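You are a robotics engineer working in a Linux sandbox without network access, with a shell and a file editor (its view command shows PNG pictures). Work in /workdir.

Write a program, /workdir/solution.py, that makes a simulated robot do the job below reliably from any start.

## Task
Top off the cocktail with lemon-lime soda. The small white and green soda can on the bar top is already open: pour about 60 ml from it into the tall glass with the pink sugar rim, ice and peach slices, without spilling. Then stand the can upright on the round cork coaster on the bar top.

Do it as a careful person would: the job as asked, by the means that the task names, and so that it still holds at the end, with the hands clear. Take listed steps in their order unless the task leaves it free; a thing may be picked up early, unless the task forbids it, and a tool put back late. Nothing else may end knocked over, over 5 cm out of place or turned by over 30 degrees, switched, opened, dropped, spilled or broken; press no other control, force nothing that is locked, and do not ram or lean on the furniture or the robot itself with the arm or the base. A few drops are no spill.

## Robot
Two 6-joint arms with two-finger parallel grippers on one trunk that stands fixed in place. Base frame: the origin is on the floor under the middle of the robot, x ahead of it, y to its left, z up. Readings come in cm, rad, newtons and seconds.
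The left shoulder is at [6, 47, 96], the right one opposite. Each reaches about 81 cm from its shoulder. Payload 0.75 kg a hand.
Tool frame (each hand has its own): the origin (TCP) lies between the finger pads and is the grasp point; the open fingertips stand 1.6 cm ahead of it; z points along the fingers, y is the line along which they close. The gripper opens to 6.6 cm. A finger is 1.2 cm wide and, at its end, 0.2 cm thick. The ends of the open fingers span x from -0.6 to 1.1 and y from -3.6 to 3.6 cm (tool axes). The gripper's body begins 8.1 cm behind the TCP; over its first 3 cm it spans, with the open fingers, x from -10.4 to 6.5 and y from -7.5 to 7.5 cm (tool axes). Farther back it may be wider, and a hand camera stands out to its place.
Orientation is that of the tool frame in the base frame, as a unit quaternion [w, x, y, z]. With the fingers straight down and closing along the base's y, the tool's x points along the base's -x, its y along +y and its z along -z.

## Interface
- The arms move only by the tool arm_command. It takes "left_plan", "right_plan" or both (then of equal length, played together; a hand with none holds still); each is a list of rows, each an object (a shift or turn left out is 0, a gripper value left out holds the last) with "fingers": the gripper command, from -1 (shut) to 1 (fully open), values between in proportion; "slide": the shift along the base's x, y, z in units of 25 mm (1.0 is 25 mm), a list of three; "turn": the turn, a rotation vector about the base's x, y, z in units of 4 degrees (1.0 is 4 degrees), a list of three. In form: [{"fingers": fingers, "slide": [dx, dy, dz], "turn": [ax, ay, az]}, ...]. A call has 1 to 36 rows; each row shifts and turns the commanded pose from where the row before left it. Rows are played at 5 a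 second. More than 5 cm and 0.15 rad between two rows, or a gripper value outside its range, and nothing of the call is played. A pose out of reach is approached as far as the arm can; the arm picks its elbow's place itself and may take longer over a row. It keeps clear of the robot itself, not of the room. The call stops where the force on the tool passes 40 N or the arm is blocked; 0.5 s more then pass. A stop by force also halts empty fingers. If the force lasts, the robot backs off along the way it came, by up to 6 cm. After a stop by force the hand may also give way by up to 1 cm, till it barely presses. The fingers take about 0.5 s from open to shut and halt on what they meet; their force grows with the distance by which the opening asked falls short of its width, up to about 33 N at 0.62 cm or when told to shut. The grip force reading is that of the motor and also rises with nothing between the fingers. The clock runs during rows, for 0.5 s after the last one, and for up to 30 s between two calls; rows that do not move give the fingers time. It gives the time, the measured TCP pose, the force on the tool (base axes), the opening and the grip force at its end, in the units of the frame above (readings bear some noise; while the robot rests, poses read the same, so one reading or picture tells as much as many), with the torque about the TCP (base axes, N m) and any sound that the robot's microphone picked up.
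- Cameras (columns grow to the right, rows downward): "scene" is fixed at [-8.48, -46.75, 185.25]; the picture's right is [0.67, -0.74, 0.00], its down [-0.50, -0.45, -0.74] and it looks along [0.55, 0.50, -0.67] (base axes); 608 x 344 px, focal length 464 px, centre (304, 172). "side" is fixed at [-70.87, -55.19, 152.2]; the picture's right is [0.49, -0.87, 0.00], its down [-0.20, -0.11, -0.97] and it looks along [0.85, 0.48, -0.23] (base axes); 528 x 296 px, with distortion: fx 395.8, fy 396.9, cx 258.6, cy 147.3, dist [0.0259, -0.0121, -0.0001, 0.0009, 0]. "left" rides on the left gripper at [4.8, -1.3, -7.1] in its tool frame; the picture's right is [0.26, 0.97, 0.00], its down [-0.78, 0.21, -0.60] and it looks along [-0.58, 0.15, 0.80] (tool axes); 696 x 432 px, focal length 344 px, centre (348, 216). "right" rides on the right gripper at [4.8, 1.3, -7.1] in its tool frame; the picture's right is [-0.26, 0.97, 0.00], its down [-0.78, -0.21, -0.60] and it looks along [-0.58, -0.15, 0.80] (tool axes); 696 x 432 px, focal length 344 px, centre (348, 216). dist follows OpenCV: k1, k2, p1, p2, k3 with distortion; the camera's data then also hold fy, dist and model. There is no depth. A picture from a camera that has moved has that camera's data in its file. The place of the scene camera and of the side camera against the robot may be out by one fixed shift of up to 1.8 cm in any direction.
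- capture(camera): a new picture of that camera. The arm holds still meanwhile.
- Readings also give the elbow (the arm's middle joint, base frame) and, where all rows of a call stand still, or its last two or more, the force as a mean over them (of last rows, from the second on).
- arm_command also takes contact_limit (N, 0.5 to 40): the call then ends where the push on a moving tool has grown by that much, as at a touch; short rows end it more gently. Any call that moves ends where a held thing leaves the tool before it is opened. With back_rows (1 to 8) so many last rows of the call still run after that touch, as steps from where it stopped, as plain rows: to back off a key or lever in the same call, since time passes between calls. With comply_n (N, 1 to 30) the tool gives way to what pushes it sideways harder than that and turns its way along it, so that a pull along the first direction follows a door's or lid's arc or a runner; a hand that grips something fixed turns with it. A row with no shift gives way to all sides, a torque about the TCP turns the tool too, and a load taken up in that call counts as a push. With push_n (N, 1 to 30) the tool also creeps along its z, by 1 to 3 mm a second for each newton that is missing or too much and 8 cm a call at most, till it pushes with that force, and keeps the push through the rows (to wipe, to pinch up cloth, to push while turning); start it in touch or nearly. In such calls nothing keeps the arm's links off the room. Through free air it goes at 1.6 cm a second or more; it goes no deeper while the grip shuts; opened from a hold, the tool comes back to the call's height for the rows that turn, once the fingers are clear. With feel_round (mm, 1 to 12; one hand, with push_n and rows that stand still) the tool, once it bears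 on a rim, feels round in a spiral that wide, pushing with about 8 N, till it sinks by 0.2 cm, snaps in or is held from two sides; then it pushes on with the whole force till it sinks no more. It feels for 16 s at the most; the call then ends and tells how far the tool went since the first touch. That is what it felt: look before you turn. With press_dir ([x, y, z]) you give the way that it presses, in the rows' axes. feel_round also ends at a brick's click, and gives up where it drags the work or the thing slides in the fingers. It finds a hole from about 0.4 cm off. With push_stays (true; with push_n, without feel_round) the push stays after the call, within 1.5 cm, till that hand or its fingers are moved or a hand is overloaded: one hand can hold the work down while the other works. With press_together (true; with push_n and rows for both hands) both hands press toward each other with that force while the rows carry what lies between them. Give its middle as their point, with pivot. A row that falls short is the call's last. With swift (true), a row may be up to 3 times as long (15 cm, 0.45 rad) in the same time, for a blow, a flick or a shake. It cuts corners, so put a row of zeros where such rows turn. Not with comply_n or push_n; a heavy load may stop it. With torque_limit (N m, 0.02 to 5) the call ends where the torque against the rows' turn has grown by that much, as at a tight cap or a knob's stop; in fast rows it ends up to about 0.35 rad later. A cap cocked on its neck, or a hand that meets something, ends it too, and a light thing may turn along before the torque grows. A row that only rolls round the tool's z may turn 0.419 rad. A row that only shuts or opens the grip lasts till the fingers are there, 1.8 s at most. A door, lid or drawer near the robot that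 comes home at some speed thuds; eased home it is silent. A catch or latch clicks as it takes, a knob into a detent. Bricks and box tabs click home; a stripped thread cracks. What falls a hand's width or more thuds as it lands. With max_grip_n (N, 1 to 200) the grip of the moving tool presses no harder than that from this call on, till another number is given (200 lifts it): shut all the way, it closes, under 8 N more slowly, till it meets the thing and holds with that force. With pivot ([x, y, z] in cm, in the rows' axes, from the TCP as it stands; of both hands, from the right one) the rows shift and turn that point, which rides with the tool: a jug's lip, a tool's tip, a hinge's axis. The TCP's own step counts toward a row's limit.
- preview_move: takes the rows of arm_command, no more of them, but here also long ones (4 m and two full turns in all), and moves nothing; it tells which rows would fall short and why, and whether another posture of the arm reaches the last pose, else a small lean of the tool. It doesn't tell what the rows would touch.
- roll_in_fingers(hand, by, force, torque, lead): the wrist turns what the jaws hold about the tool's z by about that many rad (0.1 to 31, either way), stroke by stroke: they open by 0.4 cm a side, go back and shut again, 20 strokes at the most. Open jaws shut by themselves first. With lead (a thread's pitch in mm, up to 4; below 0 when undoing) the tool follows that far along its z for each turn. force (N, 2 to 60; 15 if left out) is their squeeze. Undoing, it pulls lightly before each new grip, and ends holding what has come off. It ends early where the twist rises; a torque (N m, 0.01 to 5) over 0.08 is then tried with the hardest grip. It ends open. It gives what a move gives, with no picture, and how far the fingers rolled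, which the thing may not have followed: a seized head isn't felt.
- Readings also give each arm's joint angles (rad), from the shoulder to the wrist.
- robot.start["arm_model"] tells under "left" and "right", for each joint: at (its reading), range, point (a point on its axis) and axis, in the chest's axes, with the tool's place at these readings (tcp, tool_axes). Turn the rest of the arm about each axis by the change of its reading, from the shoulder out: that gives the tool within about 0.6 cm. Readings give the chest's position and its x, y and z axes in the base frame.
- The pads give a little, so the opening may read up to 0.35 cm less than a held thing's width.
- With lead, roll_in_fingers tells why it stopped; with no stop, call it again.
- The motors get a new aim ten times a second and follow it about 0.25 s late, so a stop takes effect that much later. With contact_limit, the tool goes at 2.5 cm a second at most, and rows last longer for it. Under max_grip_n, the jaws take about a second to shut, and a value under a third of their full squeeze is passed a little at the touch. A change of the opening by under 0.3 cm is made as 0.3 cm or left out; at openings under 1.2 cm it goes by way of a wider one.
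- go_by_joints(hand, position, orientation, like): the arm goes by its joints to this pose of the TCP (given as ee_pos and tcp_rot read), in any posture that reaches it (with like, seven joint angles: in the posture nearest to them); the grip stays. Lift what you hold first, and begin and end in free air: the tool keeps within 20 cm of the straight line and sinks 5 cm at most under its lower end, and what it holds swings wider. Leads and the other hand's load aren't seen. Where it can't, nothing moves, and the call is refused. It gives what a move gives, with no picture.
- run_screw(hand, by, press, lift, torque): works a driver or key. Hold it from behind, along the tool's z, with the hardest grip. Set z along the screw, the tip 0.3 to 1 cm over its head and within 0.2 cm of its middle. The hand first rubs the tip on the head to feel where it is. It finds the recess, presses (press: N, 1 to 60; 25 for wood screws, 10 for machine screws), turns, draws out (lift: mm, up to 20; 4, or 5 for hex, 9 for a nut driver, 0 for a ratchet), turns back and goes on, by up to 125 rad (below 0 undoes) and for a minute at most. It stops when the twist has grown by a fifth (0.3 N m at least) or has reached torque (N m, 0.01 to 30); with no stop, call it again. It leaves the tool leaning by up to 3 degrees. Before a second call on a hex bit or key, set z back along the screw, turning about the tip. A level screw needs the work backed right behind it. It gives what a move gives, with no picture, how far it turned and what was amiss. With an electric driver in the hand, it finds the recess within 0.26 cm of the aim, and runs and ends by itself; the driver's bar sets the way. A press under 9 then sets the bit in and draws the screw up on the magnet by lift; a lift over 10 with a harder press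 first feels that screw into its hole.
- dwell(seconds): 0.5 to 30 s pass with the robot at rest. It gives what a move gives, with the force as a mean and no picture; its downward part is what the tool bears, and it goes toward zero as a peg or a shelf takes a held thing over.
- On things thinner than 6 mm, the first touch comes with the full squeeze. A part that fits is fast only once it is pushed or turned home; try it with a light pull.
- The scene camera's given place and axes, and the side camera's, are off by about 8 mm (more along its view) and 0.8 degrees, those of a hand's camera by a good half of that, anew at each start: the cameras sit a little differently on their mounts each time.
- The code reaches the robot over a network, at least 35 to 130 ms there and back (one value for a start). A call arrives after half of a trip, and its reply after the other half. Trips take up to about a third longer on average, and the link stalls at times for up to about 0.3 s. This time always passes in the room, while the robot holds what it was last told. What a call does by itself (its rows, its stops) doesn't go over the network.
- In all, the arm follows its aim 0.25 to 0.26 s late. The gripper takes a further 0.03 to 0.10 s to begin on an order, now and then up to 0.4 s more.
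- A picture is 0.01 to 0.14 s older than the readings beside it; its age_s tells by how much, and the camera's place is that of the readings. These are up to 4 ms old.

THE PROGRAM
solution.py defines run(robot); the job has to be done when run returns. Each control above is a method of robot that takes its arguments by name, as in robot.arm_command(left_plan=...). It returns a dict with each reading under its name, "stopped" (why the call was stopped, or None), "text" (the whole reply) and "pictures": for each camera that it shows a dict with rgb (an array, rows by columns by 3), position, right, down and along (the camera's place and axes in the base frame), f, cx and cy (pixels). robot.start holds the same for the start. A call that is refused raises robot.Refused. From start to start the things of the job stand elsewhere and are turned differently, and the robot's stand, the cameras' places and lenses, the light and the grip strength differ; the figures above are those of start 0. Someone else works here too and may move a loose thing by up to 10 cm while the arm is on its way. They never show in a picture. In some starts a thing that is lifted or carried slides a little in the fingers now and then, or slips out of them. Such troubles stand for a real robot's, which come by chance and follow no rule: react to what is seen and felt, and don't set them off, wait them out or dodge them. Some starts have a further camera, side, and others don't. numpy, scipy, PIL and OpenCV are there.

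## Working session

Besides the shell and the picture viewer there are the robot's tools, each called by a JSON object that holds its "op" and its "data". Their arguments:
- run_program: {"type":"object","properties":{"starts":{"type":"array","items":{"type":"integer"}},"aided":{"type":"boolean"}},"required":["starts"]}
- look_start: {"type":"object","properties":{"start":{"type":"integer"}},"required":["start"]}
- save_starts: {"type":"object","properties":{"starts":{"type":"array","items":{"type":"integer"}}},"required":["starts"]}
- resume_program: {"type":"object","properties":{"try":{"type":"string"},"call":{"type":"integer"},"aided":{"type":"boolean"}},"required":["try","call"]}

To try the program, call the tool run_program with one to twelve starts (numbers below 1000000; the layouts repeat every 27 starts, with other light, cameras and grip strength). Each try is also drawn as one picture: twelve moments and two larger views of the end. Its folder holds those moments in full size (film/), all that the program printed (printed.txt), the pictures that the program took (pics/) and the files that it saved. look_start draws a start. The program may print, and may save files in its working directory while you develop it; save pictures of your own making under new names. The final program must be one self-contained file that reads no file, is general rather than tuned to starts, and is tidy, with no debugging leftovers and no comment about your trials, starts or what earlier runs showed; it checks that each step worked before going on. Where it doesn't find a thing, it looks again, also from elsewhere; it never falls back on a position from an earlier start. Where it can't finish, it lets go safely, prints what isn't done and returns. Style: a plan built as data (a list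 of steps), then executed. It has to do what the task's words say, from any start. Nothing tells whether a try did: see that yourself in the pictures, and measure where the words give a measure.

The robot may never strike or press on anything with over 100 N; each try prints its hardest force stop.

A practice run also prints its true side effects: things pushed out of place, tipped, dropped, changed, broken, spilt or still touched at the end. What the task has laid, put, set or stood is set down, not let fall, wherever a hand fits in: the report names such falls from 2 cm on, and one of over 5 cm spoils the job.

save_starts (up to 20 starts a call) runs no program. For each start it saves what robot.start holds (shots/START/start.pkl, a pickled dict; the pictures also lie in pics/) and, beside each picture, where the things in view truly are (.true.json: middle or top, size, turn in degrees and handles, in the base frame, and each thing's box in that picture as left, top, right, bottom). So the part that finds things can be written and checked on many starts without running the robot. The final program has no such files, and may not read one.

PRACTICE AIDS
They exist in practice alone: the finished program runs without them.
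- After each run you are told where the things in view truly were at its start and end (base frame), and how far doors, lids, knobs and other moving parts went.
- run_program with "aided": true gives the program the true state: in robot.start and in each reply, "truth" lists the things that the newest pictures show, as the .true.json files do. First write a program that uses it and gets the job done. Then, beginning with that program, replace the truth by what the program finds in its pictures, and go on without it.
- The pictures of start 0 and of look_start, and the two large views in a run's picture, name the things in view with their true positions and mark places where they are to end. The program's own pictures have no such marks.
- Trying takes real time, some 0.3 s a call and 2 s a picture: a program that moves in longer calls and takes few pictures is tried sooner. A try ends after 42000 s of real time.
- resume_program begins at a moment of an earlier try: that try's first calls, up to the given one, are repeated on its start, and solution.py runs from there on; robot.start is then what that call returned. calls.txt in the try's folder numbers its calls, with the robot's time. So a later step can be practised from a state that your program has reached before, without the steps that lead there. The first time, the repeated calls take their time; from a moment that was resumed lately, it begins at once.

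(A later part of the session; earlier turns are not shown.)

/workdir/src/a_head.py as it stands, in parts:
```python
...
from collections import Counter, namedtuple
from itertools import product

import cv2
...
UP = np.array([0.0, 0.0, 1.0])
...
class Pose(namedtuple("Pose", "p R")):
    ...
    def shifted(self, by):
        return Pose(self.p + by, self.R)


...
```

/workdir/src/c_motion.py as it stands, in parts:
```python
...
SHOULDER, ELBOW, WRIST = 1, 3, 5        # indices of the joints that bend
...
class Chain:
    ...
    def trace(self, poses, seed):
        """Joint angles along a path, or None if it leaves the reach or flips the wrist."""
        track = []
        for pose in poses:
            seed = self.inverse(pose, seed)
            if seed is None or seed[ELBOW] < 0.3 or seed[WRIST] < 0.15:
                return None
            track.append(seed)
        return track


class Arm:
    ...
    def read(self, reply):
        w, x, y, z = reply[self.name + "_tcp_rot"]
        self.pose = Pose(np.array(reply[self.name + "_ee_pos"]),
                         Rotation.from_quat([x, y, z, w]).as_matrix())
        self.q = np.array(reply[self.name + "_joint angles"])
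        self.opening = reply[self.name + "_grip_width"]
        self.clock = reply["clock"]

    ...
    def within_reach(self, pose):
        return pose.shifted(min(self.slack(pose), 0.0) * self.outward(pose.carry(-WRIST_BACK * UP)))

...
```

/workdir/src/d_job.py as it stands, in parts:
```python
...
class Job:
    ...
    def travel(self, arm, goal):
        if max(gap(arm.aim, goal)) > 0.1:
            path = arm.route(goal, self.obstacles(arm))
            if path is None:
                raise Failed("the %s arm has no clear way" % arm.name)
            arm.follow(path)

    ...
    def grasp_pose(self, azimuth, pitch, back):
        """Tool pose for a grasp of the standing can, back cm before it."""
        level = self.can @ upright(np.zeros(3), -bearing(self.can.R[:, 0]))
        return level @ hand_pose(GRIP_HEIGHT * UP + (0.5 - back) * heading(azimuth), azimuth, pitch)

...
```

```bash
cd /workdir && cat src/d_job.py
```

```text
# ---------------------------------------------------------------- the job

AMOUNT = 60.0
RIM = 22.6                              # height of the glass
LIP = np.array([2.5, 0.0, 9.9])         # where the soda leaves the can, in the can's frame
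GRIP_HEIGHT = 5.3
POUR_PITCH, FAR_PITCH, TURN_PITCH = 30.0, 23.0, 48.0    # dip of the fingers to pour, to reach far, to turn the can
MOUTH_ASIDE = 84.0                      # turn from the fingers' heading to the mouth, for pouring
LAST_TILT = 88.0
FLOW = 4.5                              # ml that the can gives for one more degree, at the most
FOUND = {"can": 0.66, "glass": 0.72, "coaster": 0.5}   # least score of a true find

# The drink's level in the glass, between the ice, and the soda added at that level.
LEVELS, VOLUMES = np.array([(5.7, 0), (8.7, 22), (10.2, 40), (11.5, 57), (13.0, 82), (18.0, 190)]).T

# The lip's way at each tilt: how far before the glass's middle, nearer the shoulder, and over the rim.
POUR_WAY = np.array([(0, 7.0, 7.0, 6.0), (14, 5.5, 3.0, 6.5), (25, 3.2, 0, 7.0), (32, 2.4, 0, 6.9), (40, 2.4, 0, 6.2),
                     (50, 2.4, 0, 5.4), (60, 2.4, 0, 4.8), (75, 2.2, 0, 4.4), (90, 2.0, 0, 4.2)])

# A viewpoint: turn from the arm's own direction, distance, and dip of the line of sight.
BAR_VIEWS = [(0, 44, 35), (0, 38, 42), (0, 32, 52), (0, 52, 30), (0, 60, 26)]
LID_VIEWS = [(0, 24, 48), (25, 26, 45), (-20, 26, 45), (0, 27, 42), (0, 31, 36), (0, 36, 32)]
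COASTER_VIEWS = [(-10, 31, 32), (-10, 36, 30), (-25, 33, 32), (10, 36, 30), (-10, 42, 28), (0, 48, 26)]


class Job:
    """What is known of the bar, and the actions and checks that the plan is made of."""

    def __init__(self, robot):
        self.robot = robot
        self.hand, self.eye = Arm(robot, "right"), Arm(robot, "left")
        self.places = {}      # foot of each thing, as the scene camera maps it
        self.can = None       # pose of the standing can as the pouring hand sees it, x to its mouth
        self.towards = None   # heading of the pour
        self.tilt = 0.0       # of the can over the glass
        self.steepest = 0.0   # the most it has been tilted
        self.poured = 0.0
        self.placed = False   # the can was seen to stand on the coaster

    # ---- checks

    def missing(self):
        return [solid for solid in (GLASS, CAN, COASTER) if solid.name not in self.places]

    def holds(self):
        return self.hand.held is not None

    def topped_off(self):
        return self.poured >= AMOUNT - 5.0

    def hands_clear(self):
        return not self.holds() and all(gap(arm.pose, arm.rest)[0] < 5.0 for arm in (self.hand, self.eye))

    # ---- getting about

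    def where(self, solid, arm):
        return self.places[solid.name] + arm.offset

    def obstacles(self, arm, can=True):
        other = self.eye if arm is self.hand else self.hand
        balls = [other.balls(other.q)]
        if "glass" in self.places:
            balls.append(ball_row(*self.where(GLASS, arm) + np.outer((2.0, 21.0), UP), 4.2))
        if can and "can" in self.places and not self.holds():
            balls.append(ball_row(*self.where(CAN, arm) + np.outer((2.5, 7.5), UP), 3.4))
        return np.vstack(balls)

    def travel(self, arm, goal):
        if max(gap(arm.aim, goal)) > 0.1:
            path = arm.route(goal, self.obstacles(arm))
            if path is None:
                raise Failed("the %s arm has no clear way" % arm.name)
            arm.follow(path)

    def face(self, arm, target, viewpoints, angle):
        """Go to the first clear viewpoint; the target then shows between the fingers, angle degrees off their line."""
        lens = LENS * (1.0, arm.inward, 1.0)
        ray = unit(pitched(-angle) @ UP - (0.0, 0.14 * arm.inward, 0.0))
        for turn, distance, dip in viewpoints:
            pose = hand_pose(target, arm.radial(target) - arm.inward * turn, dip + angle)
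            pose = pose.shifted(-pose.R @ (lens + distance * ray))
            path = arm.reach(pose.p) > 18.0 and arm.route(pose, self.obstacles(arm))
            if path and arm.clearance(arm.chain.trace(path, arm.q)[-1:], self.obstacles(arm)) > 6.0:
                arm.follow(path)
                arm.settle(1.0, 2)
                return
        raise Failed("the %s arm has no clear viewpoint" % arm.name)

    def clear_hands(self):
        for arm in (self.eye, self.hand):
            self.travel(arm, arm.rest)

    # ---- looking

    def view(self, arm):
        picture = self.robot.capture(camera=arm.name)["pictures"][arm.name]
        return View(picture, arm.pose.R @ arm.mount)

    def seek(self, view, solid, offset, depth, sway):
        """A thing's pose near its mapped place, or anywhere if it has none; None if it does not show."""
        place = self.places.get(solid.name)
        middle, spread = (WORK_MIDDLE, WORK_SPREAD) if place is None else (place, (14.0, 14.0))
        pose, score = view.find(solid, upright(middle + offset), (*spread, depth), sway)
        return pose if score > FOUND[solid.name] + 0.1 * (sway > 0) else None

    def note(self, solid, foot):
        self.places[solid.name] = np.r_[foot[:2], BAR]

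    def survey(self, solids):
        """Map what the scene camera shows of the solids; returns those."""
        view, shown = View(self.robot.capture(camera="scene")["pictures"]["scene"]), []
        for solid in solids:
            pose = self.seek(view, solid, 0.0, 0.0, 0.0)
            if pose is not None:
                self.note(solid, pose.p)
                shown.append(solid)
        return shown

    def look_over(self, arm, target):
        """Map what a hand's camera shows of the bar; a thing mapped before gives the arm's offset."""
        self.face(arm, target + 7.0 * UP, BAR_VIEWS, 30)
        view, anchors = self.view(arm), self.survey([GLASS, CAN, COASTER])
        seen = [(solid, self.seek(view, solid, arm.offset, 3.0, 3.0)) for solid in (GLASS, COASTER, CAN)]
        seen = [(solid, pose) for solid, pose in seen if pose is not None and not (solid is CAN and self.holds())]
        arm.offset = next((pose.p - self.places[solid.name] for solid, pose in seen if solid in anchors), arm.offset)
        for solid, pose in seen:
            self.note(solid, pose.p - arm.offset)

    def find_things(self):
        """Map the things with the scene camera and from each free hand, and choose the hand to pour."""
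        self.survey(self.missing())
        for arm in (self.eye, self.hand):
            if arm.held is None:
                self.look_over(arm, np.mean(list(self.places.values()) or [WORK_MIDDLE], axis=0))
                for aside in (-22.0, 22.0):
                    if self.missing():
                        self.look_over(arm, WORK_MIDDLE + (-8.0, arm.inward * aside, 0.0))
                self.travel(arm, arm.rest)
        if self.missing():
            raise Failed("the %s is not in sight" % self.missing()[0].name)
        if not self.holds():
            self.hand, self.eye = sorted((self.hand, self.eye),
                                         key=lambda arm: max(map(arm.reach, self.places.values())))

    def sight(self, arm, solid, point, viewpoints, angle):
        """Find a thing from close by, following it if it was moved; returns the view and its pose."""
        for first in (0, 0, 1, 2):
            expected = self.where(solid, arm)
            self.face(arm, expected + point, viewpoints[first:], angle)
            view, anchors = self.view(arm), self.survey([GLASS] if solid is GLASS else [GLASS, solid])
            pose = self.seek(view, solid, arm.offset, 4.0, 4.0)
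            if pose is not None:
                if solid in anchors:
                    arm.offset = pose.p - self.places[solid.name]
                self.note(solid, pose.p - arm.offset)
                if span(pose.p - expected) < 4.0:
                    return view, pose
        del self.places[solid.name]
        raise Failed("the %s is not where it was" % solid.name)

    def watch(self, view, solid, standing, point, spread, gain):
        """Find the held can by a standing thing, and allow for what a point of the can is out:
        as a slide in the fingers or as the arm's offset. Returns the size of that error."""
        arm = self.hand
        seen, score = view.find(solid, standing, (3.0, 3.0, 1.0), 1.0)
        if score < 0.8 * FOUND[solid.name] or span(seen.p - standing.p) > 1.5:
            raise Failed("the %s is not where it was" % solid.name)
        frame, felt = standing @ upright(-self.where(solid, arm)), arm.pose @ arm.held
        can, score = view.find(CAN, frame @ felt, (spread,) * 3, 4.0)
        if score < 0.45:
            raise Failed("the can does not show by the %s" % solid.name)
        error = (frame.inverse() @ can).carry(point) - felt.carry(point)
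        depth = unit(can.p - view.camera.p)     # the direction in which a picture tells least
        error += (0.5 * np.clip(error @ depth, -2.5, 2.5) - error @ depth) * depth
        slide = error @ felt.R[:, 2] * (error @ felt.R[:, 2] < -1.0)
        arm.held = arm.held @ upright(slide * UP)
        arm.offset = arm.offset - gain * (error - slide * felt.R[:, 2])
        return np.linalg.norm(error)

    # ---- taking the can

    def read_lid(self):
        """Find the can and its mouth, from more sides as long as the lid is in doubt."""
        scores = np.zeros(len(YAWS))
        for first in range(4):
            view, pose = self.sight(self.hand, CAN, 7.0 * UP, LID_VIEWS[first:], 28)
            scores += view.mouth(pose)
            yaw = YAWS[scores.argmax()]
            self.can = pose @ upright(np.zeros(3), yaw)
            if scores.max() - scores[np.abs(wrap(YAWS - yaw)) > 25].max() > 0.1:
                return

    def grasp_pose(self, azimuth, pitch, back):
        """Tool pose for a grasp of the standing can, back cm before it."""
        level = self.can @ upright(np.zeros(3), -bearing(self.can.R[:, 0]))
        return level @ hand_pose(GRIP_HEIGHT * UP + (0.5 - back) * heading(azimuth), azimuth, pitch)

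    def free_azimuths(self, pitch):
        """Headings from which the can may be grasped with room to spare, and the easiest of them."""
        arm, effort = self.hand, {}
        for turn in range(-20, 71, 5):
            azimuth = arm.radial(self.can.p) - arm.inward * turn
            before, grasp = (self.grasp_pose(azimuth, pitch, back) for back in (9.5, 0.0))
            way = [arm.within_reach(pose) for pose in (before.shifted(8 * UP), before, grasp, grasp.shifted(5 * UP))]
            track = arm.chain.trace(arm.arc(arm.aim, way[0], 6, 15) + way, arm.q)
            if (track and arm.slack(grasp) > -3.0 * self.holds() and min(q[WRIST] for q in track[-3:]) > 0.4
                    and arm.clearance(track[-4:], self.obstacles(arm, can=False)) > 3.0):
                effort[azimuth] = abs(turn - 30) + 30.0 * max(3.0 - arm.slack(grasp), 0.0)
        if not effort:
            raise Failed("there is no room for the hand beside the can's place")
        return np.array(list(effort)), min(effort, key=effort.get)

    def grasp(self, azimuth, pitch):
        """Close in on the can, looking at every stop, and shut the fingers on it."""
        arm = self.hand
        self.travel(arm, self.grasp_pose(azimuth, max(pitch, 40), 9.5).shifted(8 * UP))
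        for back, raised, allowed in ((9.5, 2.0, 4.5), (5.5, 0.0, 2.5), (4.0, 0.0, 1.0)):
            arm.move(self.grasp_pose(azimuth, max(pitch, 20 * raised), back).shifted(raised * UP))
            arm.settle(0.3 + 0.2 * raised)
            view = self.view(arm)
            if raised:
                error, score = view.mount_error(arm.pose)
                if score > 0.55:
                    arm.mount = arm.mount - error
                    view.camera = view.camera.shifted(-arm.pose.R @ error)
            seen, score = view.find(CAN, self.can, (5, 5, 3) if raised else (3, 3, 1.5), 4 if raised else 2)
            if score < 0.85 or span(seen.p - self.can.p) > allowed:
                self.back_off(9.5 - back)
                raise Failed("the can is not where it was")
            self.can = seen
        arm.move(self.grasp_pose(azimuth, pitch, 0.0), 0.7)
        arm.settle()
        arm.grip(-1)
        if arm.opening < LEAST_GRIP:
            raise Failed("the fingers missed the can")
        held = arm.pose.inverse() @ self.can
        arm.held = held.shifted([0.0, -held.carry(GRIP_HEIGHT * UP)[1], 0.0])

    def turn_can(self, angle):
        """Turn the can where it stands, by as much of the angle as one grasp allows."""
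        arm, (free, easiest) = self.hand, self.free_azimuths(TURN_PITCH)
        angle = np.clip(angle, -np.ptp(free), np.ptp(free))
        middle = np.clip(easiest, free.min() + abs(angle) / 2, free.max() - abs(angle) / 2)
        self.grasp(middle - angle / 2, TURN_PITCH)
        arm.lift(2.5)
        lifted = arm.aim @ arm.held
        arm.follow([lifted @ upright(np.zeros(3), turn) @ arm.held.inverse()
                    for turn in np.linspace(0.0, angle, int(abs(angle) / 3) + 2)[1:]])
        self.set_down(2.5)

    def take_can(self):
        """Lift the can; before the pour, with its mouth beside the finger that will lie below."""
        arm = self.hand
        far = arm.reach(self.where(GLASS, arm)) > 61.0 or arm.reach(self.where(COASTER, arm)) > 68.0
        pitch = FAR_PITCH if far else POUR_PITCH
        for _ in range(5):
            self.read_lid()
            free, easiest = self.free_azimuths(pitch)
            wanted = easiest if self.topped_off() else bearing(self.can.R[:, 0]) - arm.inward * MOUTH_ASIDE
            nearest = free[np.abs(wrap(free - wanted)).argmin()]
            if abs(wrap(nearest - wanted)) <= 10:
                self.can = self.can @ upright(np.zeros(3), nearest - wanted)
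                self.grasp(nearest, pitch)
                arm.lift(6.0)
                return
            self.turn_can(wrap(easiest - wanted))
        raise Failed("the can's mouth cannot be turned the right way")

    # ---- pouring

    def pouring_pose(self, tilt):
        """Tool pose that puts the can's lip on its way over the glass."""
        before, nearer, height = (np.interp(tilt, POUR_WAY[:, 0], column) for column in POUR_WAY.T[1:])
        glass = self.where(GLASS, self.hand)
        lip = glass + (RIM + height) * UP - before * heading(self.towards) - nearer * self.hand.outward(glass)
        axes = yawed(self.towards) @ pitched(tilt)
        return Pose(lip - axes @ LIP, axes) @ self.hand.held.inverse()

    def approach_glass(self):
        """Pick a heading in which the arm can go through the whole tilt, and wait short of the glass."""
        arm, choices = self.hand, []
        outward = arm.outward(self.where(GLASS, arm))
        for turn in (35, 28, 21, 14, 7, 0, -10):
            self.towards = bearing(outward) + arm.inward * (MOUTH_ASIDE - turn)
            way = [self.pouring_pose(tilt) for tilt in np.linspace(0, LAST_TILT, 18)]
            waiting = arm.within_reach(way[0].shifted(6.0 * UP - 3.0 * outward))
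            if arm.chain.trace(arm.arc(arm.aim, waiting, 6, 15) + way, arm.q):
                choices.append((min(3.0, *map(arm.slack, way)), turn, self.towards, waiting))
        if not choices:
            raise Failed("the arm cannot tilt the can over the glass")
        self.towards, waiting = max(choices)[2:]
        self.travel(arm, waiting)

    def tilt_to(self, tilt, step=1.5):
        way = [self.pouring_pose(angle) for angle in np.linspace(self.tilt, tilt, int(abs(tilt - self.tilt) / step) + 2)]
        self.tilt, self.steepest = max(self.tilt, tilt), max(self.steepest, tilt)
        self.hand.follow(self.hand.line(self.hand.aim, way[0], 0.7)[:-1] + way[1:])
        self.tilt = tilt

    def line_up(self):
        """Bring the can beside the glass under the other hand's camera; returns that view and the glass in it."""
        eye = self.eye
        self.survey([GLASS])
        self.approach_glass()
        beside = (self.hand.pose.p - self.where(GLASS, self.hand)) * (1.0, 1.0, 0.0)
        turn = np.clip(abs(wrap(self.towards - eye.radial(self.where(GLASS, eye)))) - 143.0, -15.0, 30.0)
        far = [(turn - 20.0 + more, distance, 3) for more in (0, 10, 20) for distance in (44, 48, 52)]
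        near = [(turn - less, distance, 3) for less in (0, 8, 16) for distance in (33, 37, 42, 48)]
        glass = self.sight(eye, GLASS, 15.5 * UP + 0.25 * beside, far, 36)[1]
        self.approach_glass()
        self.watch(self.view(eye), GLASS, glass, LIP, 6.0, 1.0)
        self.tilt_to(0.0)
        view, glass = self.sight(eye, GLASS, 15.5 * UP, near, 36)
        return view, view.find(GLASS, glass, (1.0, 1.0, 1.0), 2.0)[0]

    def pour(self):
        """Tilt step by step, ever more finely, until the level shows the amount; a lip out of place
        is corrected before the can is tilted further."""
        view, glass = self.line_up()
        gauge, error, waits = Gauge(view, glass), 0.0, 0
        level = first = np.interp(self.poured, VOLUMES, LEVELS)
        dry = max(22.0, self.steepest - 6.0)
        while self.poured < AMOUNT - 2.0 and self.tilt < LAST_TILT:
            waits = (waits + 1) * (error > 1.2)
            if waits > 3:
                raise Failed("the can cannot be lined up with the glass")
            step = max(np.clip(0.9 * (AMOUNT - self.poured) / FLOW, 0.7, 3.5), min(dry - self.tilt, 11.0)) * (not waits)
            self.tilt_to(min(self.tilt + step, LAST_TILT))
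            self.robot.dwell(seconds=1.0)
            view = self.view(self.eye)
            seen = gauge.level(view, level - 0.3)
            if seen is not None:
                level, self.poured = seen, np.interp(seen, LEVELS, VOLUMES)
            elif level > first + 0.5:
                self.poured += 0.8 * FLOW * step
            error = self.watch(view, GLASS, glass, LIP, 3.0, 0.8 if self.tilt < 25.0 else 0.5)
        self.tilt_to(0.0, 2.5)
        seen = gauge.level(self.view(self.eye), level - 0.3)
        if seen is not None:
            self.poured = np.interp(seen, LEVELS, VOLUMES)

    # ---- leaving the can

    def back_off(self, distance):
        arm = self.hand
        arm.move(arm.aim.shifted(-distance * heading(bearing(arm.aim.R[:, 2])) + UP), 1.0)
        arm.lift(8.0, 1.5)

    def let_go(self):
        arm = self.hand
        if self.holds():
            self.note(CAN, (arm.pose @ arm.held).p - arm.offset)
        arm.held = None
        arm.grip(1)
        self.back_off(8.0)

    def set_down(self, height):
        """Lower the can from about this height until it stands, and let go."""
        self.hand.move(self.hand.aim.shifted((1.3 - height) * UP), 0.5)
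        self.hand.touch_down(6.0)
        self.let_go()

    def hover(self, solid, height, azimuth=None):
        """Hold the can upright over a thing's place; returns the heading of the fingers."""
        arm, self.can = self.hand, upright(self.where(solid, self.hand))
        grip, arrived = upright(np.zeros(3), -bearing(arm.held.R[2])) @ arm.held.inverse(), azimuth is not None
        if not arrived:
            azimuth = self.free_azimuths(lean(grip.R[:, 2]) - 90.0)[1]
        over = arm.within_reach(upright(self.can.p + height * UP, azimuth) @ grip)
        if arrived:
            arm.move(over)
        else:
            self.travel(arm, over)
        arm.settle()
        return azimuth

    def stand_on_coaster(self):
        coaster, azimuth = self.sight(self.eye, COASTER, 4.0 * UP, COASTER_VIEWS, 34)[1], None
        for height, spread in ((8.0, 6.0), (4.0, 3.5), (3.0, 2.5)):
            azimuth = self.hover(COASTER, height, azimuth)
            self.watch(self.view(self.eye), COASTER, coaster, np.zeros(3), spread, 1.0)
        self.hover(COASTER, 3.0, azimuth)
        self.set_down(2.4)
        view = self.view(self.eye)
        coaster, cork = view.find(COASTER, coaster, (3.0, 3.0, 0.3), 1.0)
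        can, score = view.find(CAN, coaster.shifted(0.6 * UP), (5.0, 5.0, 0.5), 2.0)
        self.placed = cork > 0.35 and score > FOUND["can"] and span(can.p - coaster.p) < 2.2
        if not self.placed:
            raise Failed("the can does not stand well on the coaster")

    # ---- setbacks

    def recover(self):
        """Get the can upright and the hand free of the bar, and the other hand out of its way."""
        arm = self.hand
        if self.holds() and self.tilt > 0.0:
            arm.offset = arm.offset + UP
            self.tilt_to(0.0, 2.5)
        self.tilt = 0.0
        low = arm.aim.p[2] < BAR + arm.offset[2] + 10.0
        if self.holds() and low:
            arm.lift(5.0)
        elif not self.holds() and (low or arm.opening < 6.2):
            self.let_go()
        self.travel(self.eye, self.eye.rest)

    def put_back(self):
        """Stand the can where it was taken from."""
        if self.holds():
            self.hover(CAN, 4.0)
            self.set_down(3.0)


# ---------------------------------------------------------------- the plan

Step = namedtuple("Step", "task action done")
PLAN = [
    Step("find the glass, the can and the coaster", Job.find_things, lambda job: not job.missing()),
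    Step("take the can", Job.take_can, lambda job: job.holds() or job.placed),
    Step("pour 60 ml into the glass", Job.pour, Job.topped_off),
    Step("stand the can on the coaster", Job.stand_on_coaster, lambda job: job.placed),
    Step("clear the hands", Job.clear_hands, lambda job: job.placed and job.hands_clear()),
]
ATTEMPTS = 6


def attempt(job, action):
    """Do an action; returns whether it went through."""
    try:
        action(job)
        return True
    except (Failed, job.robot.Refused) as trouble:
        print("Setback: %s." % trouble)
        return False


def run(robot):
    """Always work on the first step whose check fails, so that what is undone is done again."""
    job, attempts = Job(robot), Counter()
    while True:
        left = [step for step in PLAN if not step.done(job)]
        if not left or attempts[left[0]] == ATTEMPTS:
            break
        attempts[left[0]] += 1
        if not attempt(job, left[0].action):
            attempt(job, Job.recover)
    print("About %.0f ml of soda are in the glass." % job.poured)
    if left:
        attempt(job, Job.put_back)
        attempt(job, Job.clear_hands)
        print("Not done: %s." % "; ".join(step.task for step in left))
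```

```bash
cd /workdir && cat src/dev_log.py && cat tools/fake.py && cat tools/brief.sh && cat tools/show.py && cat mk.sh && ls runs | tail -20
```

```text
# ---- development only
import pickle as _pk, traceback as _tb
np.set_printoptions(precision=2, suppress=True, linewidth=160)
_N={'can':'lemon-lime soda can','glass':'sugar-rimmed glass','coaster':'coaster'}
class Spy:
    def __init__(s, robot):
        s._r = robot; s.start = robot.start; s.Refused = robot.Refused; s.log = []; s.tag = ''; s.last = robot.start; s.n = 0; s.notes = {}
        s.truth = {t['name']: t for t in robot.start.get('truth', [])}; s.now={}; s.out=open('dev.txt','w')
    def say(s,*a): print(s.n,*a,file=s.out,flush=True)
    def __getattr__(s, name):
        f = getattr(s._r, name)
        def call(**k):
            o = f(**k); s.n += 1
            if name == 'capture':
                s.now = {t['name']: t for t in o.get('truth', []) if t['name'] in _N.values()}
                s.truth.update(s.now)
                s.log.append(dict(tag=s.tag, n=s.n, cam=k['camera'], pic=o['pictures'][k['camera']], truth=s.now, notes=dict(s.notes), fits=[],
                                  read={a: b for a, b in s.last.items() if a not in ('pictures', 'text', 'truth', 'arm_model')}))
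            elif 'clock' in o:
                s.last = o
                odd = [l for l in o['text'].split('\n') if not l.startswith(('left', 'right', 'chest', 'clock','stops so'))]
                if odd or o['stopped']: s.say('  CALL', o['stopped'], odd)
            return o
        return call
    def save(s): _pk.dump(s.log, open('log.pkl', 'wb'))
    def true(s,n):
        t=s.now.get(_N[n]); return None if t is None else np.array(t['centre'])
def instrument(spy):
    def tagged(cls,name):
        f=getattr(cls,name)
        def g(self,*a,**k):
            old=spy.tag; spy.tag=name; spy.say('>',name,*[round(float(x),1) for x in a if isinstance(x,(int,float))])
            try: return f(self,*a,**k)
            except Failed as e: spy.say('  FAILED',name,e); raise
            finally: spy.tag=old
        setattr(cls,name,g)
    for n in ('find_things','look_over','read_lid','grasp','turn_can','take_can','let_go','approach_glass','line_up','pour','stand_on_coaster','clear_hands','recover','put_back'):
        if hasattr(Job,n): tagged(Job,n)
    PLAN[:]=[x._replace(action=getattr(Job,x.action.__name__)) for x in PLAN]
    init=View.__init__
    def i(self,*a):
        init(self,*a); self.entry=spy.log[-1]
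    View.__init__=i
    find=View.find
    def f(self,solid,guess,spread,sway=0.):
        p,sc=find(self,solid,guess,spread,sway); T=self.entry['truth'].get(_N[solid.name]); t=T and np.array(T['centre']); mid=p.carry(UP*solid.profile[-1][1]/2)
        self.entry['fits'].append((solid.name,tuple(p),sc,tuple(guess),spread,sway,tuple(self.camera)))
        spy.say('  ',self.entry['cam'],solid.name,'%.2f'%sc,'moved',p.p-guess.p,'lean %.0f'%lean(p.R[:,2]),*([] if t is None else ['err',mid-t,'tilt',T['tilt']])); return p,sc
    View.find=f
    mouth=View.mouth
    def m(self,can):
        r=mouth(self,can); y=YAWS[r.argmax()]; spy.say('   mouth %.0f lead %.2f'%(wrap(y),r.max()-r[np.abs(wrap(YAWS-y))>25].max()),self.entry['truth'].get(_N['can'],{}).get('yaw')); return r
    View.mouth=m
    lv=Gauge.level
    def l(self,view,lowest):
        r=lv(self,view,lowest); view.entry['wall']=self.wall
        now,marks=view.sample(view.log,self.wall),[]
        for wall in (now,now-self.before):
            for shade,contrast in ((wall[...,0],0.03),(wall[...,0]-wall[...,1],0.01)):
                dip=gaussian_filter1d(shade,7.0,axis=0)-gaussian_filter1d(shade,2.0,axis=0); marks.append(np.tanh(uniform_filter1d(dip,3,axis=1)/contrast).mean(axis=1))
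        E=np.mean(marks,0); H=self.HEIGHTS; i=E.argmax()
        spy.say('   LEVEL',r and round(r,2),'best %.2f (%.2f, next %.2f)'%(H[i],E[i],E[np.abs(H-H[i])>.45].max())); return r
    Gauge.level=l
    me=View.mount_error
    def e(self,tool):
        r=me(self,tool); spy.say('   mount',r[0],'%.2f'%r[1]); return r
    View.mount_error=e
    td=Arm.touch_down
    def t(self,deepest):
        z=self.aim.p[2]; l=self.pose.p[2]-z
        try: td(self,deepest)
        finally: spy.say('   touch sank %.1f lag %.2f -> %.2f'%(z-self.aim.p[2],l,self.pose.p[2]-self.aim.p[2]),spy.last[self.name+'_contact_force'])
    Arm.touch_down=t
    gr=Arm.grip
    def g(self,x):
        gr(self,x); spy.say('   grip',x,self.opening,self.pose.p-self.aim.p)
    Arm.grip=g
def checkpoint(j,name,**more):
    r=j.robot; j.robot=j.hand.robot=j.eye.robot=None
    def plain(x):
        if isinstance(x,Pose): return ('POSE',x.p,x.R)
        if isinstance(x,(Job,Arm,Chain)): return ('OBJ',type(x).__name__,{k:plain(v) for k,v in x.__dict__.items()})
        return x
    _pk.dump((plain(j),{k:plain(v) for k,v in more.items()}),open(name+'.ck','wb')); j.robot=j.hand.robot=j.eye.robot=r; print('checkpoint',name,'after call',r.n)
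def restore(robot,path):
    def real(x):
        if isinstance(x,tuple) and len(x) and isinstance(x[0],str) and x[0]=='POSE': return Pose(x[1],x[2])
        if isinstance(x,tuple) and len(x) and isinstance(x[0],str) and x[0]=='OBJ':
            o=object.__new__(globals()[x[1]]); o.__dict__.update({k:real(v) for k,v in x[2].items()}); return o
        return x
    j,more=_pk.load(open(path,'rb')); j=real(j); j.robot=j.hand.robot=j.eye.robot=robot; return j,{k:real(v) for k,v in more.items()}
_watch=Job.watch
def _w(self,view,solid,standing,point,spread,gain):
    A=self.hand; felt=A.pose@A.held; rel=felt.carry(4.95*UP)-self.where(solid,A)
    r=_watch(self,view,solid,standing,point,spread,gain); spy=self.robot
    t,g=spy.true('can'),spy.true(solid.name)
    if t is not None and g is not None:
        true=t-g+solid.profile[-1][1]/2*UP
        spy.say('   WATCH tilt %.0f seen %.1f true err'%(self.tilt,r),true-rel,'->',true-((A.pose@A.held).carry(4.95*UP)-self.where(solid,A)),'grip %.1f/%.1f'%(A.held.inverse().p[2],np.linalg.norm(A.pose.p-t)),'F %.0f'%np.linalg.norm(spy.last[A.name+'_contact_force']),'elb %.2f'%A.q[3])
    return r
Job.watch=_w

_run=run
DUMP=False
def run(robot):
    spy=Spy(robot); instrument(spy)
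    if DUMP:
        soc=Job.stand_on_coaster
        def d(j): dump(j); soc(j)
        PLAN[3]=PLAN[3]._replace(action=d)
    try: _run(spy)
    except Exception: _tb.print_exc()
    finally: spy.save(); print('calls',spy.n,'clock',spy.last['clock'])
"""Offline kinematic check with stubbed vision."""
import sys,types,time; sys.path.insert(0,'/workdir'); sys.path.insert(0,'/workdir/tools')
import solution as S
from solution import *
from layouts import layout
np.set_printoptions(precision=1,suppress=True,linewidth=200)
class Fake:
    class Refused(Exception): pass
    def __init__(s,L,events=()):
        s.L=L; s.start=L['start']; s.arms={n:Arm(s,n) for n in('left','right')}; s.tag=''; s.calls=0; s.t=0
        s.things={'glass':upright(L['glass']),'coaster':upright(L['coaster']),'can':upright(L['can'],L['mouth'])}; s.worst={}; s.maxtilt=0; s.events=list(events); s.notes=[]
        s.other=np.vstack([np.vstack([ball_row(p+2*UP,p+17*UP,r),ball_row(p+19*UP,p+(h-1)*UP,1.8)]) if h>30 else ball_row(p+2*UP,p+(h-r/2)*UP,r) if r<8 else np.vstack([np.r_[p+7*heading(a)+9*UP,3.5] for a in range(0,360,30)]) for p,r,h in L['other'].values()])
    def reply(s,stopped=None):
        o={'stopped':stopped,'clock':s.t}
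        for n,a in s.arms.items():
            x,y,z,w=Rotation.from_matrix(a.pose.R).as_quat(); o.update({n+'_ee_pos':a.pose.p,n+'_tcp_rot':[w,x,y,z],n+'_joint angles':a.q,n+'_grip_width':a.opening})
        return o
    def rec(s,k,v):
        if v<s.worst.get(k,(99,))[0]: s.worst[k]=(v,s.tag)
    def arm_command(s,**k):
        (n,rows),=k.items(); n=n[:-5]; a=s.arms[n]; b=s.arms['left' if n=='right' else 'right']; s.calls+=1
        for e in list(s.events):
            if e(s,a)==True:
                s.events.remove(e)
                if a.held is None and a.opening<6: a.commanded=a.pose; return s.reply('the held thing left the tool')
        for r in rows:
            s.t+=.2
            if 'fingers' in r:
                if r['fingers']>0:
                    a.opening=6.59
                    if a.held is not None: c=s.things['can']; s.things['can']=upright(c.p,bearing(c.R[:,0]))
                    a.held=None
                elif np.linalg.norm(s.things['can'].carry(5.3*UP)-a.pose.p)<2: a.opening=5.4; a.held=a.pose.inverse()@s.things['can']
                else: a.opening=0
                continue
            a.commanded=Pose(a.commanded.p+2.5*np.array(r['slide']),spin(np.radians(4)*np.array(r['turn']))@a.commanded.R); a.pose=a.commanded
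            if a.held is not None:
                c=a.pose@a.held; floor=BAR+0.6*(span(c.p-s.things['coaster'].p)<5); a.pose=a.pose.shifted(max(0,floor-c.p[2])*UP); s.things['can']=c=a.pose@a.held; s.maxtilt=max(s.maxtilt,lean(c.R[:,2]))
            q=a.chain.inverse(a.pose,a.q); assert q is not None,'unreachable'; s.rec('elbow',q[3]); s.rec('wrist',q[5]); s.rec('jump',-np.abs(q-a.q).max()); a.q=q
            s.rec('arm',a.clearance([q],b.balls(b.q))); s.rec('things',a.clearance([q],s.other)); B=a.balls(q)[:len(HAND_BALLS)+5]; s.rec('bar',(B[:,2]-B[:,3]).min()-BAR)
            g=s.things['glass'].p
            if lean(s.things['can'].R[:,2])<4 or a.held is None: s.rec('glass',a.clearance([q],ball_row(g+2*UP,g+21*UP,4.2)))
            if a.held is None and s.tag not in('grasp','let_go','recover') and b.held is None: c=s.things['can'].p; s.rec('can',a.clearance([q],ball_row(c+2.5*UP,c+7.5*UP,3.4)))
        return s.reply()
    def dwell(s,seconds): s.t+=seconds
    def capture(s,camera):
        p=dict(s.start['pictures'][camera],robot=s,cam=camera)
        if camera!='scene':
            a=s.arms[camera]; h=Arm(s,camera).pose; c=a.pose@h.inverse()@Pose(np.array(p['position']),np.array([p['right'],p['down'],p['along']]).T); p.update(position=c.p,right=c.R[:,0],down=c.R[:,1],along=c.R[:,2])
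        return {'pictures':{camera:p}}
MASK={n:np.load(f'/workdir/tools/mask_{n}.npy') for n in('left','right')}
def init(v,p,shift=0.):
    v.camera=Pose(np.array(p['position'])+shift,np.array([p['right'],p['down'],p['along']]).T); v.focal,v.centre=p['f'],np.array([p['cx'],p['cy']]); v.r=p['robot']; v.cam=p['cam']; v.size=p['rgb'].shape[1::-1]
def find(v,solid,guess,spread,sway=0.):
    t=v.r.things[solid.name]; px=v.pixels(t.carry([UP*.5,UP*(solid.profile[-1][1]-.5)]))
    ok=(px>0).all() and (px<v.size).all() and (np.abs(t.p-guess.p)<=np.array(spread)+.7).all() and not(v.cam=='scene' and solid.name in v.r.hidden)
    if v.r.tag=='look_over' and v.cam!='scene': v.r.notes.append(v.cam[0]+solid.name[:2]+'-+'[int(ok)])
    if v.cam!='scene' and v.r.tag in('line_up','pour','stand_on_coaster'):
        a=np.linspace(0,6.28,24)[:,None]; P=np.array(solid.profile); z=np.linspace(0,P[-1,1],12); u=v.pixels(t.carry(circle(np.interp(z,P[:,1],P[:,0]),z,a).reshape(-1,3))).round().astype(int)
        ins=(u>=0).all(1)&(u<v.size).all(1); v.r.rec('vis'+solid.name[:2],10*(1-MASK[v.cam][u[ins,1],u[ins,0]]).sum()/len(u))
    if not ok: return guess,0.2
    ax=np.cross(guess.R[:,2],t.R[:,2]); return Pose(t.p,spin(ax)@guess.R),1.1
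View.__init__=init; View.find=find; View.mount_error=lambda v,t:(np.zeros(3),.8)
View.mouth=lambda v,c:np.exp(-(wrap(YAWS-bearing(v.r.things['can'].R[:,0]))/10)**2)
Gauge.__init__=lambda g,v,G:None
Gauge.level=lambda g,v,low:np.interp(max(0,v.r.maxtilt-v.r.onset)*3.7,VOLUMES,LEVELS)
S.SHOULDER_LAG=S.LOAD_SAG=0
for n in('look_over','read_lid','grasp','turn_can','let_go','take_can','approach_glass','line_up','pour','stand_on_coaster','clear_hands','recover','find_things','put_back'):
    def wrapit(f,n):
        def g(j,*a,**k):
            old=j.robot.tag; j.robot.tag=n; j.robot.job=j
            if n=='turn_can': j.robot.notes.append('T')
            try:
                r=f(j,*a,**k)
                if n=='line_up': j.robot.notes.append('rel%.0f d%.0f'%(abs(wrap(j.towards-bearing(r[1].p-r[0].camera.p))),span(r[1].p-r[0].camera.p)))
                return r
            finally: j.robot.tag=old
        return g
    setattr(Job,n,wrapit(getattr(Job,n),n))
S.PLAN[:]=[s._replace(action=getattr(Job,s.action.__name__)) for s in S.PLAN]
def go(s,events=(),hidden=(),onset=62,L=None):
    r=Fake(L or layout(s),events); r.hidden=hidden; r.onset=onset; out=[]; S.print=lambda *a:out.append(a[0])
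    S.run(r); off=span(r.things['can'].p-r.things['coaster'].p)
    print(s,r.job.hand.name[0],'%.0fs'%r.t,'off %.1f'%off,' '.join(r.notes),'|',' '.join('%s %.2f(%s)'%(k,v,t[:6]) for k,(v,t) in r.worst.items() if v<{'arm':6,'things':5,'bar':2.5,'glass':3.5,'can':3,'jump':-.3,'elbow':.75,'wrist':.3}.get(k,9.8)),[o for o in out if not o.startswith(('About 5','About 6'))] or '',flush=True)
if __name__=='__main__':
    for s in range(int(sys.argv[1]),27,2): go(s)
#!/bin/sh
# brief.sh run : setbacks, watches, levels
cd /workdir/runs; for r in "$@"; do echo "== $r"; grep -v "scene \|> " $r/dev.txt | cut -c1-150; done
from vis import *
ims=[];lab=[]
for a in sys.argv[1:]:
  run,ns=a.split(':'); ns=[int(n) for n in ns.split(',')]
  for e in load(run):
    if e['n'] in ns:
        v=View(e['pic']); im=v.rgb.astype('u1'); s=''
        for f in e['fits']:
            v.camera=Pose(*f[-1]); im=draw(v,{'can':CAN,'glass':GLASS,'coaster':COASTER}[f[0]],Pose(*f[1]),1,im); s+=' %s %.2f'%(f[0],f[2])
        ims.append(im[::-1,::-1] if e['cam']!='scene' else cv2.resize(im,(696,432))); lab.append('%s %d'%(run,e['n'])+s)
sheet(ims,2,'a',lab)
#!/bin/sh
cd /workdir && cat src/a_head.py src/b_vision.py src/c_motion.py src/d_job.py "$@" > solution.py && python -c "import solution"
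013_start17
013_start3
013_start4
013_start8
014_start17
015_start17
016_start17
017_start1
017_start3
017_start7
017_start8
018_start1
019_start1
020_start17
021_start3
021_start4
021_start7
021_start8
022_start7
022_start8
```

```bash
cd /workdir && python - <<'E'
import re
p='src/c_motion.py'; s=open(p).read()
s=s.replace("seed[ELBOW] < 0.3 or","seed[ELBOW] < 0.55 or")
open(p,'w').write(s)
p='src/a_head.py'; s=open(p).read()
s=s.replace("from itertools import product\n","")
open(p,'w').write(s)
p='src/d_job.py'; s=open(p).read()
s=s.replace("""        self.travel(arm, self.grasp_pose(azimuth, max(pitch, 40), 9.5).shifted(8 * UP))
""","""        self.travel(arm, arm.within_reach(self.grasp_pose(azimuth, max(pitch, 40), 9.5).shifted(8 * UP)))
""")
open(p,'w').write(s)
E
./mk.sh && (python tools/fake.py 0 > /tmp/f0 2>&1 & python tools/fake.py 1 > /tmp/f1 2>&1; wait); sort -n /tmp/f0 /tmp/f1 | cut -c1-260
```

```text
0 r 143s off 0.0 lgl+ lco+ lca+ rgl+ rco+ rca+ T T rel135 d33 | elbow 0.69(look_o) bar 1.79(let_go) 
1 r 118s off 0.0 lgl+ lco+ lca+ rgl+ rco+ rca+ T rel135 d33 |  
2 r 142s off 0.0 lgl+ lco- lca+ rgl+ rco+ rca+ T T rel135 d33 | elbow 0.58(look_o) 
3 l 120s off 0.0 lgl+ lco+ lca+ rgl+ rco+ rca+ T rel135 d33 | elbow 0.63(grasp) 
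4 r 142s off 0.0 lgl+ lco+ lca+ rgl+ rco+ rca+ T T rel135 d33 |  
5 r 120s off 0.0 lgl+ lco+ lca+ rgl+ rco+ rca+ T rel135 d33 |  
6 r 114s off 0.0 lgl+ lco+ lca+ rgl+ rco+ rca+ T rel135 d33 |  
7 r 125s off 0.2 lgl+ lco+ lca+ rgl+ rco+ rca+ T rel135 d33 | elbow 0.62(stand_) things 2.98(stand_) bar 1.79(let_go) 
8 l 100s off 0.0 lgl+ lco+ lca+ rgl+ rco+ rca+ rel135 d33 | elbow 0.55(stand_) arm 5.39(stand_) bar 1.79(let_go) 
9 r 92s off 0.0 lgl+ lco+ lca+ rgl+ rco+ rca+ rel135 d33 |  
10 r 144s off 0.0 lgl+ lco+ lca+ rgl+ rco+ rca+ T T rel135 d33 |  
11 r 98s off 0.0 lgl+ lco+ lca+ rgl+ rco+ rca+ rel135 d33 | bar 1.79(let_go) 
12 r 118s off 0.0 lgl+ lco+ lca+ rgl+ rco+ rca+ T rel135 d33 |  
13 r 121s off 0.0 lgl+ lco+ lca+ rgl+ rco+ rca+ T rel135 d33 | elbow 0.65(look_o) 
14 r 98s off 0.0 lgl+ lco+ lca+ rgl+ rco+ rca+ rel135 d33 | elbow 0.71(approa) 
15 r 99s off 0.0 lgl+ lco+ lca+ rgl+ rco+ rca+ rel135 d33 | elbow 0.74(look_o) 
16 r 120s off 0.0 lgl+ lco+ lca+ rgl+ rco+ rca+ T rel135 d33 |  
17 r 95s off 0.0 lgl+ lco- lca+ rgl+ rco+ rca+ rel135 d33 |  
18 r 118s off 0.0 lgl+ lco+ lca+ rgl+ rco+ rca+ T rel135 d33 |  
19 r 113s off 0.0 lgl+ lco+ lca+ rgl+ rco+ rca+ T rel135 d33 |  
20 r 121s off 0.0 lgl+ lco+ lca+ rgl+ rco+ rca+ T rel135 d33 |  
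21 r 141s off 0.0 lgl+ lco+ lca+ rgl+ rco+ rca+ T T rel135 d33 | elbow 0.68(look_o) 
22 r 120s off 0.0 lgl+ lco+ lca+ rgl+ rco+ rca+ T rel135 d33 |  
23 r 95s off 0.0 lgl+ lco+ lca+ rgl+ rco+ rca+ rel135 d33 |  
24 r 96s off 0.0 lgl+ lco+ lca+ rgl+ rco+ rca+ rel135 d33 |  
25 r 141s off 0.0 lgl+ lco+ lca+ rgl+ rco+ rca+ T T rel135 d33 | elbow 0.69(look_o) 
26 r 117s off 0.0 lgl+ lco+ lca+ rgl+ rco+ rca+ T rel135 d33 | glass 3.27(turn_c) 
```

```bash
cd /workdir && ./mk.sh src/dev_log.py
```

```text
(no output)
```

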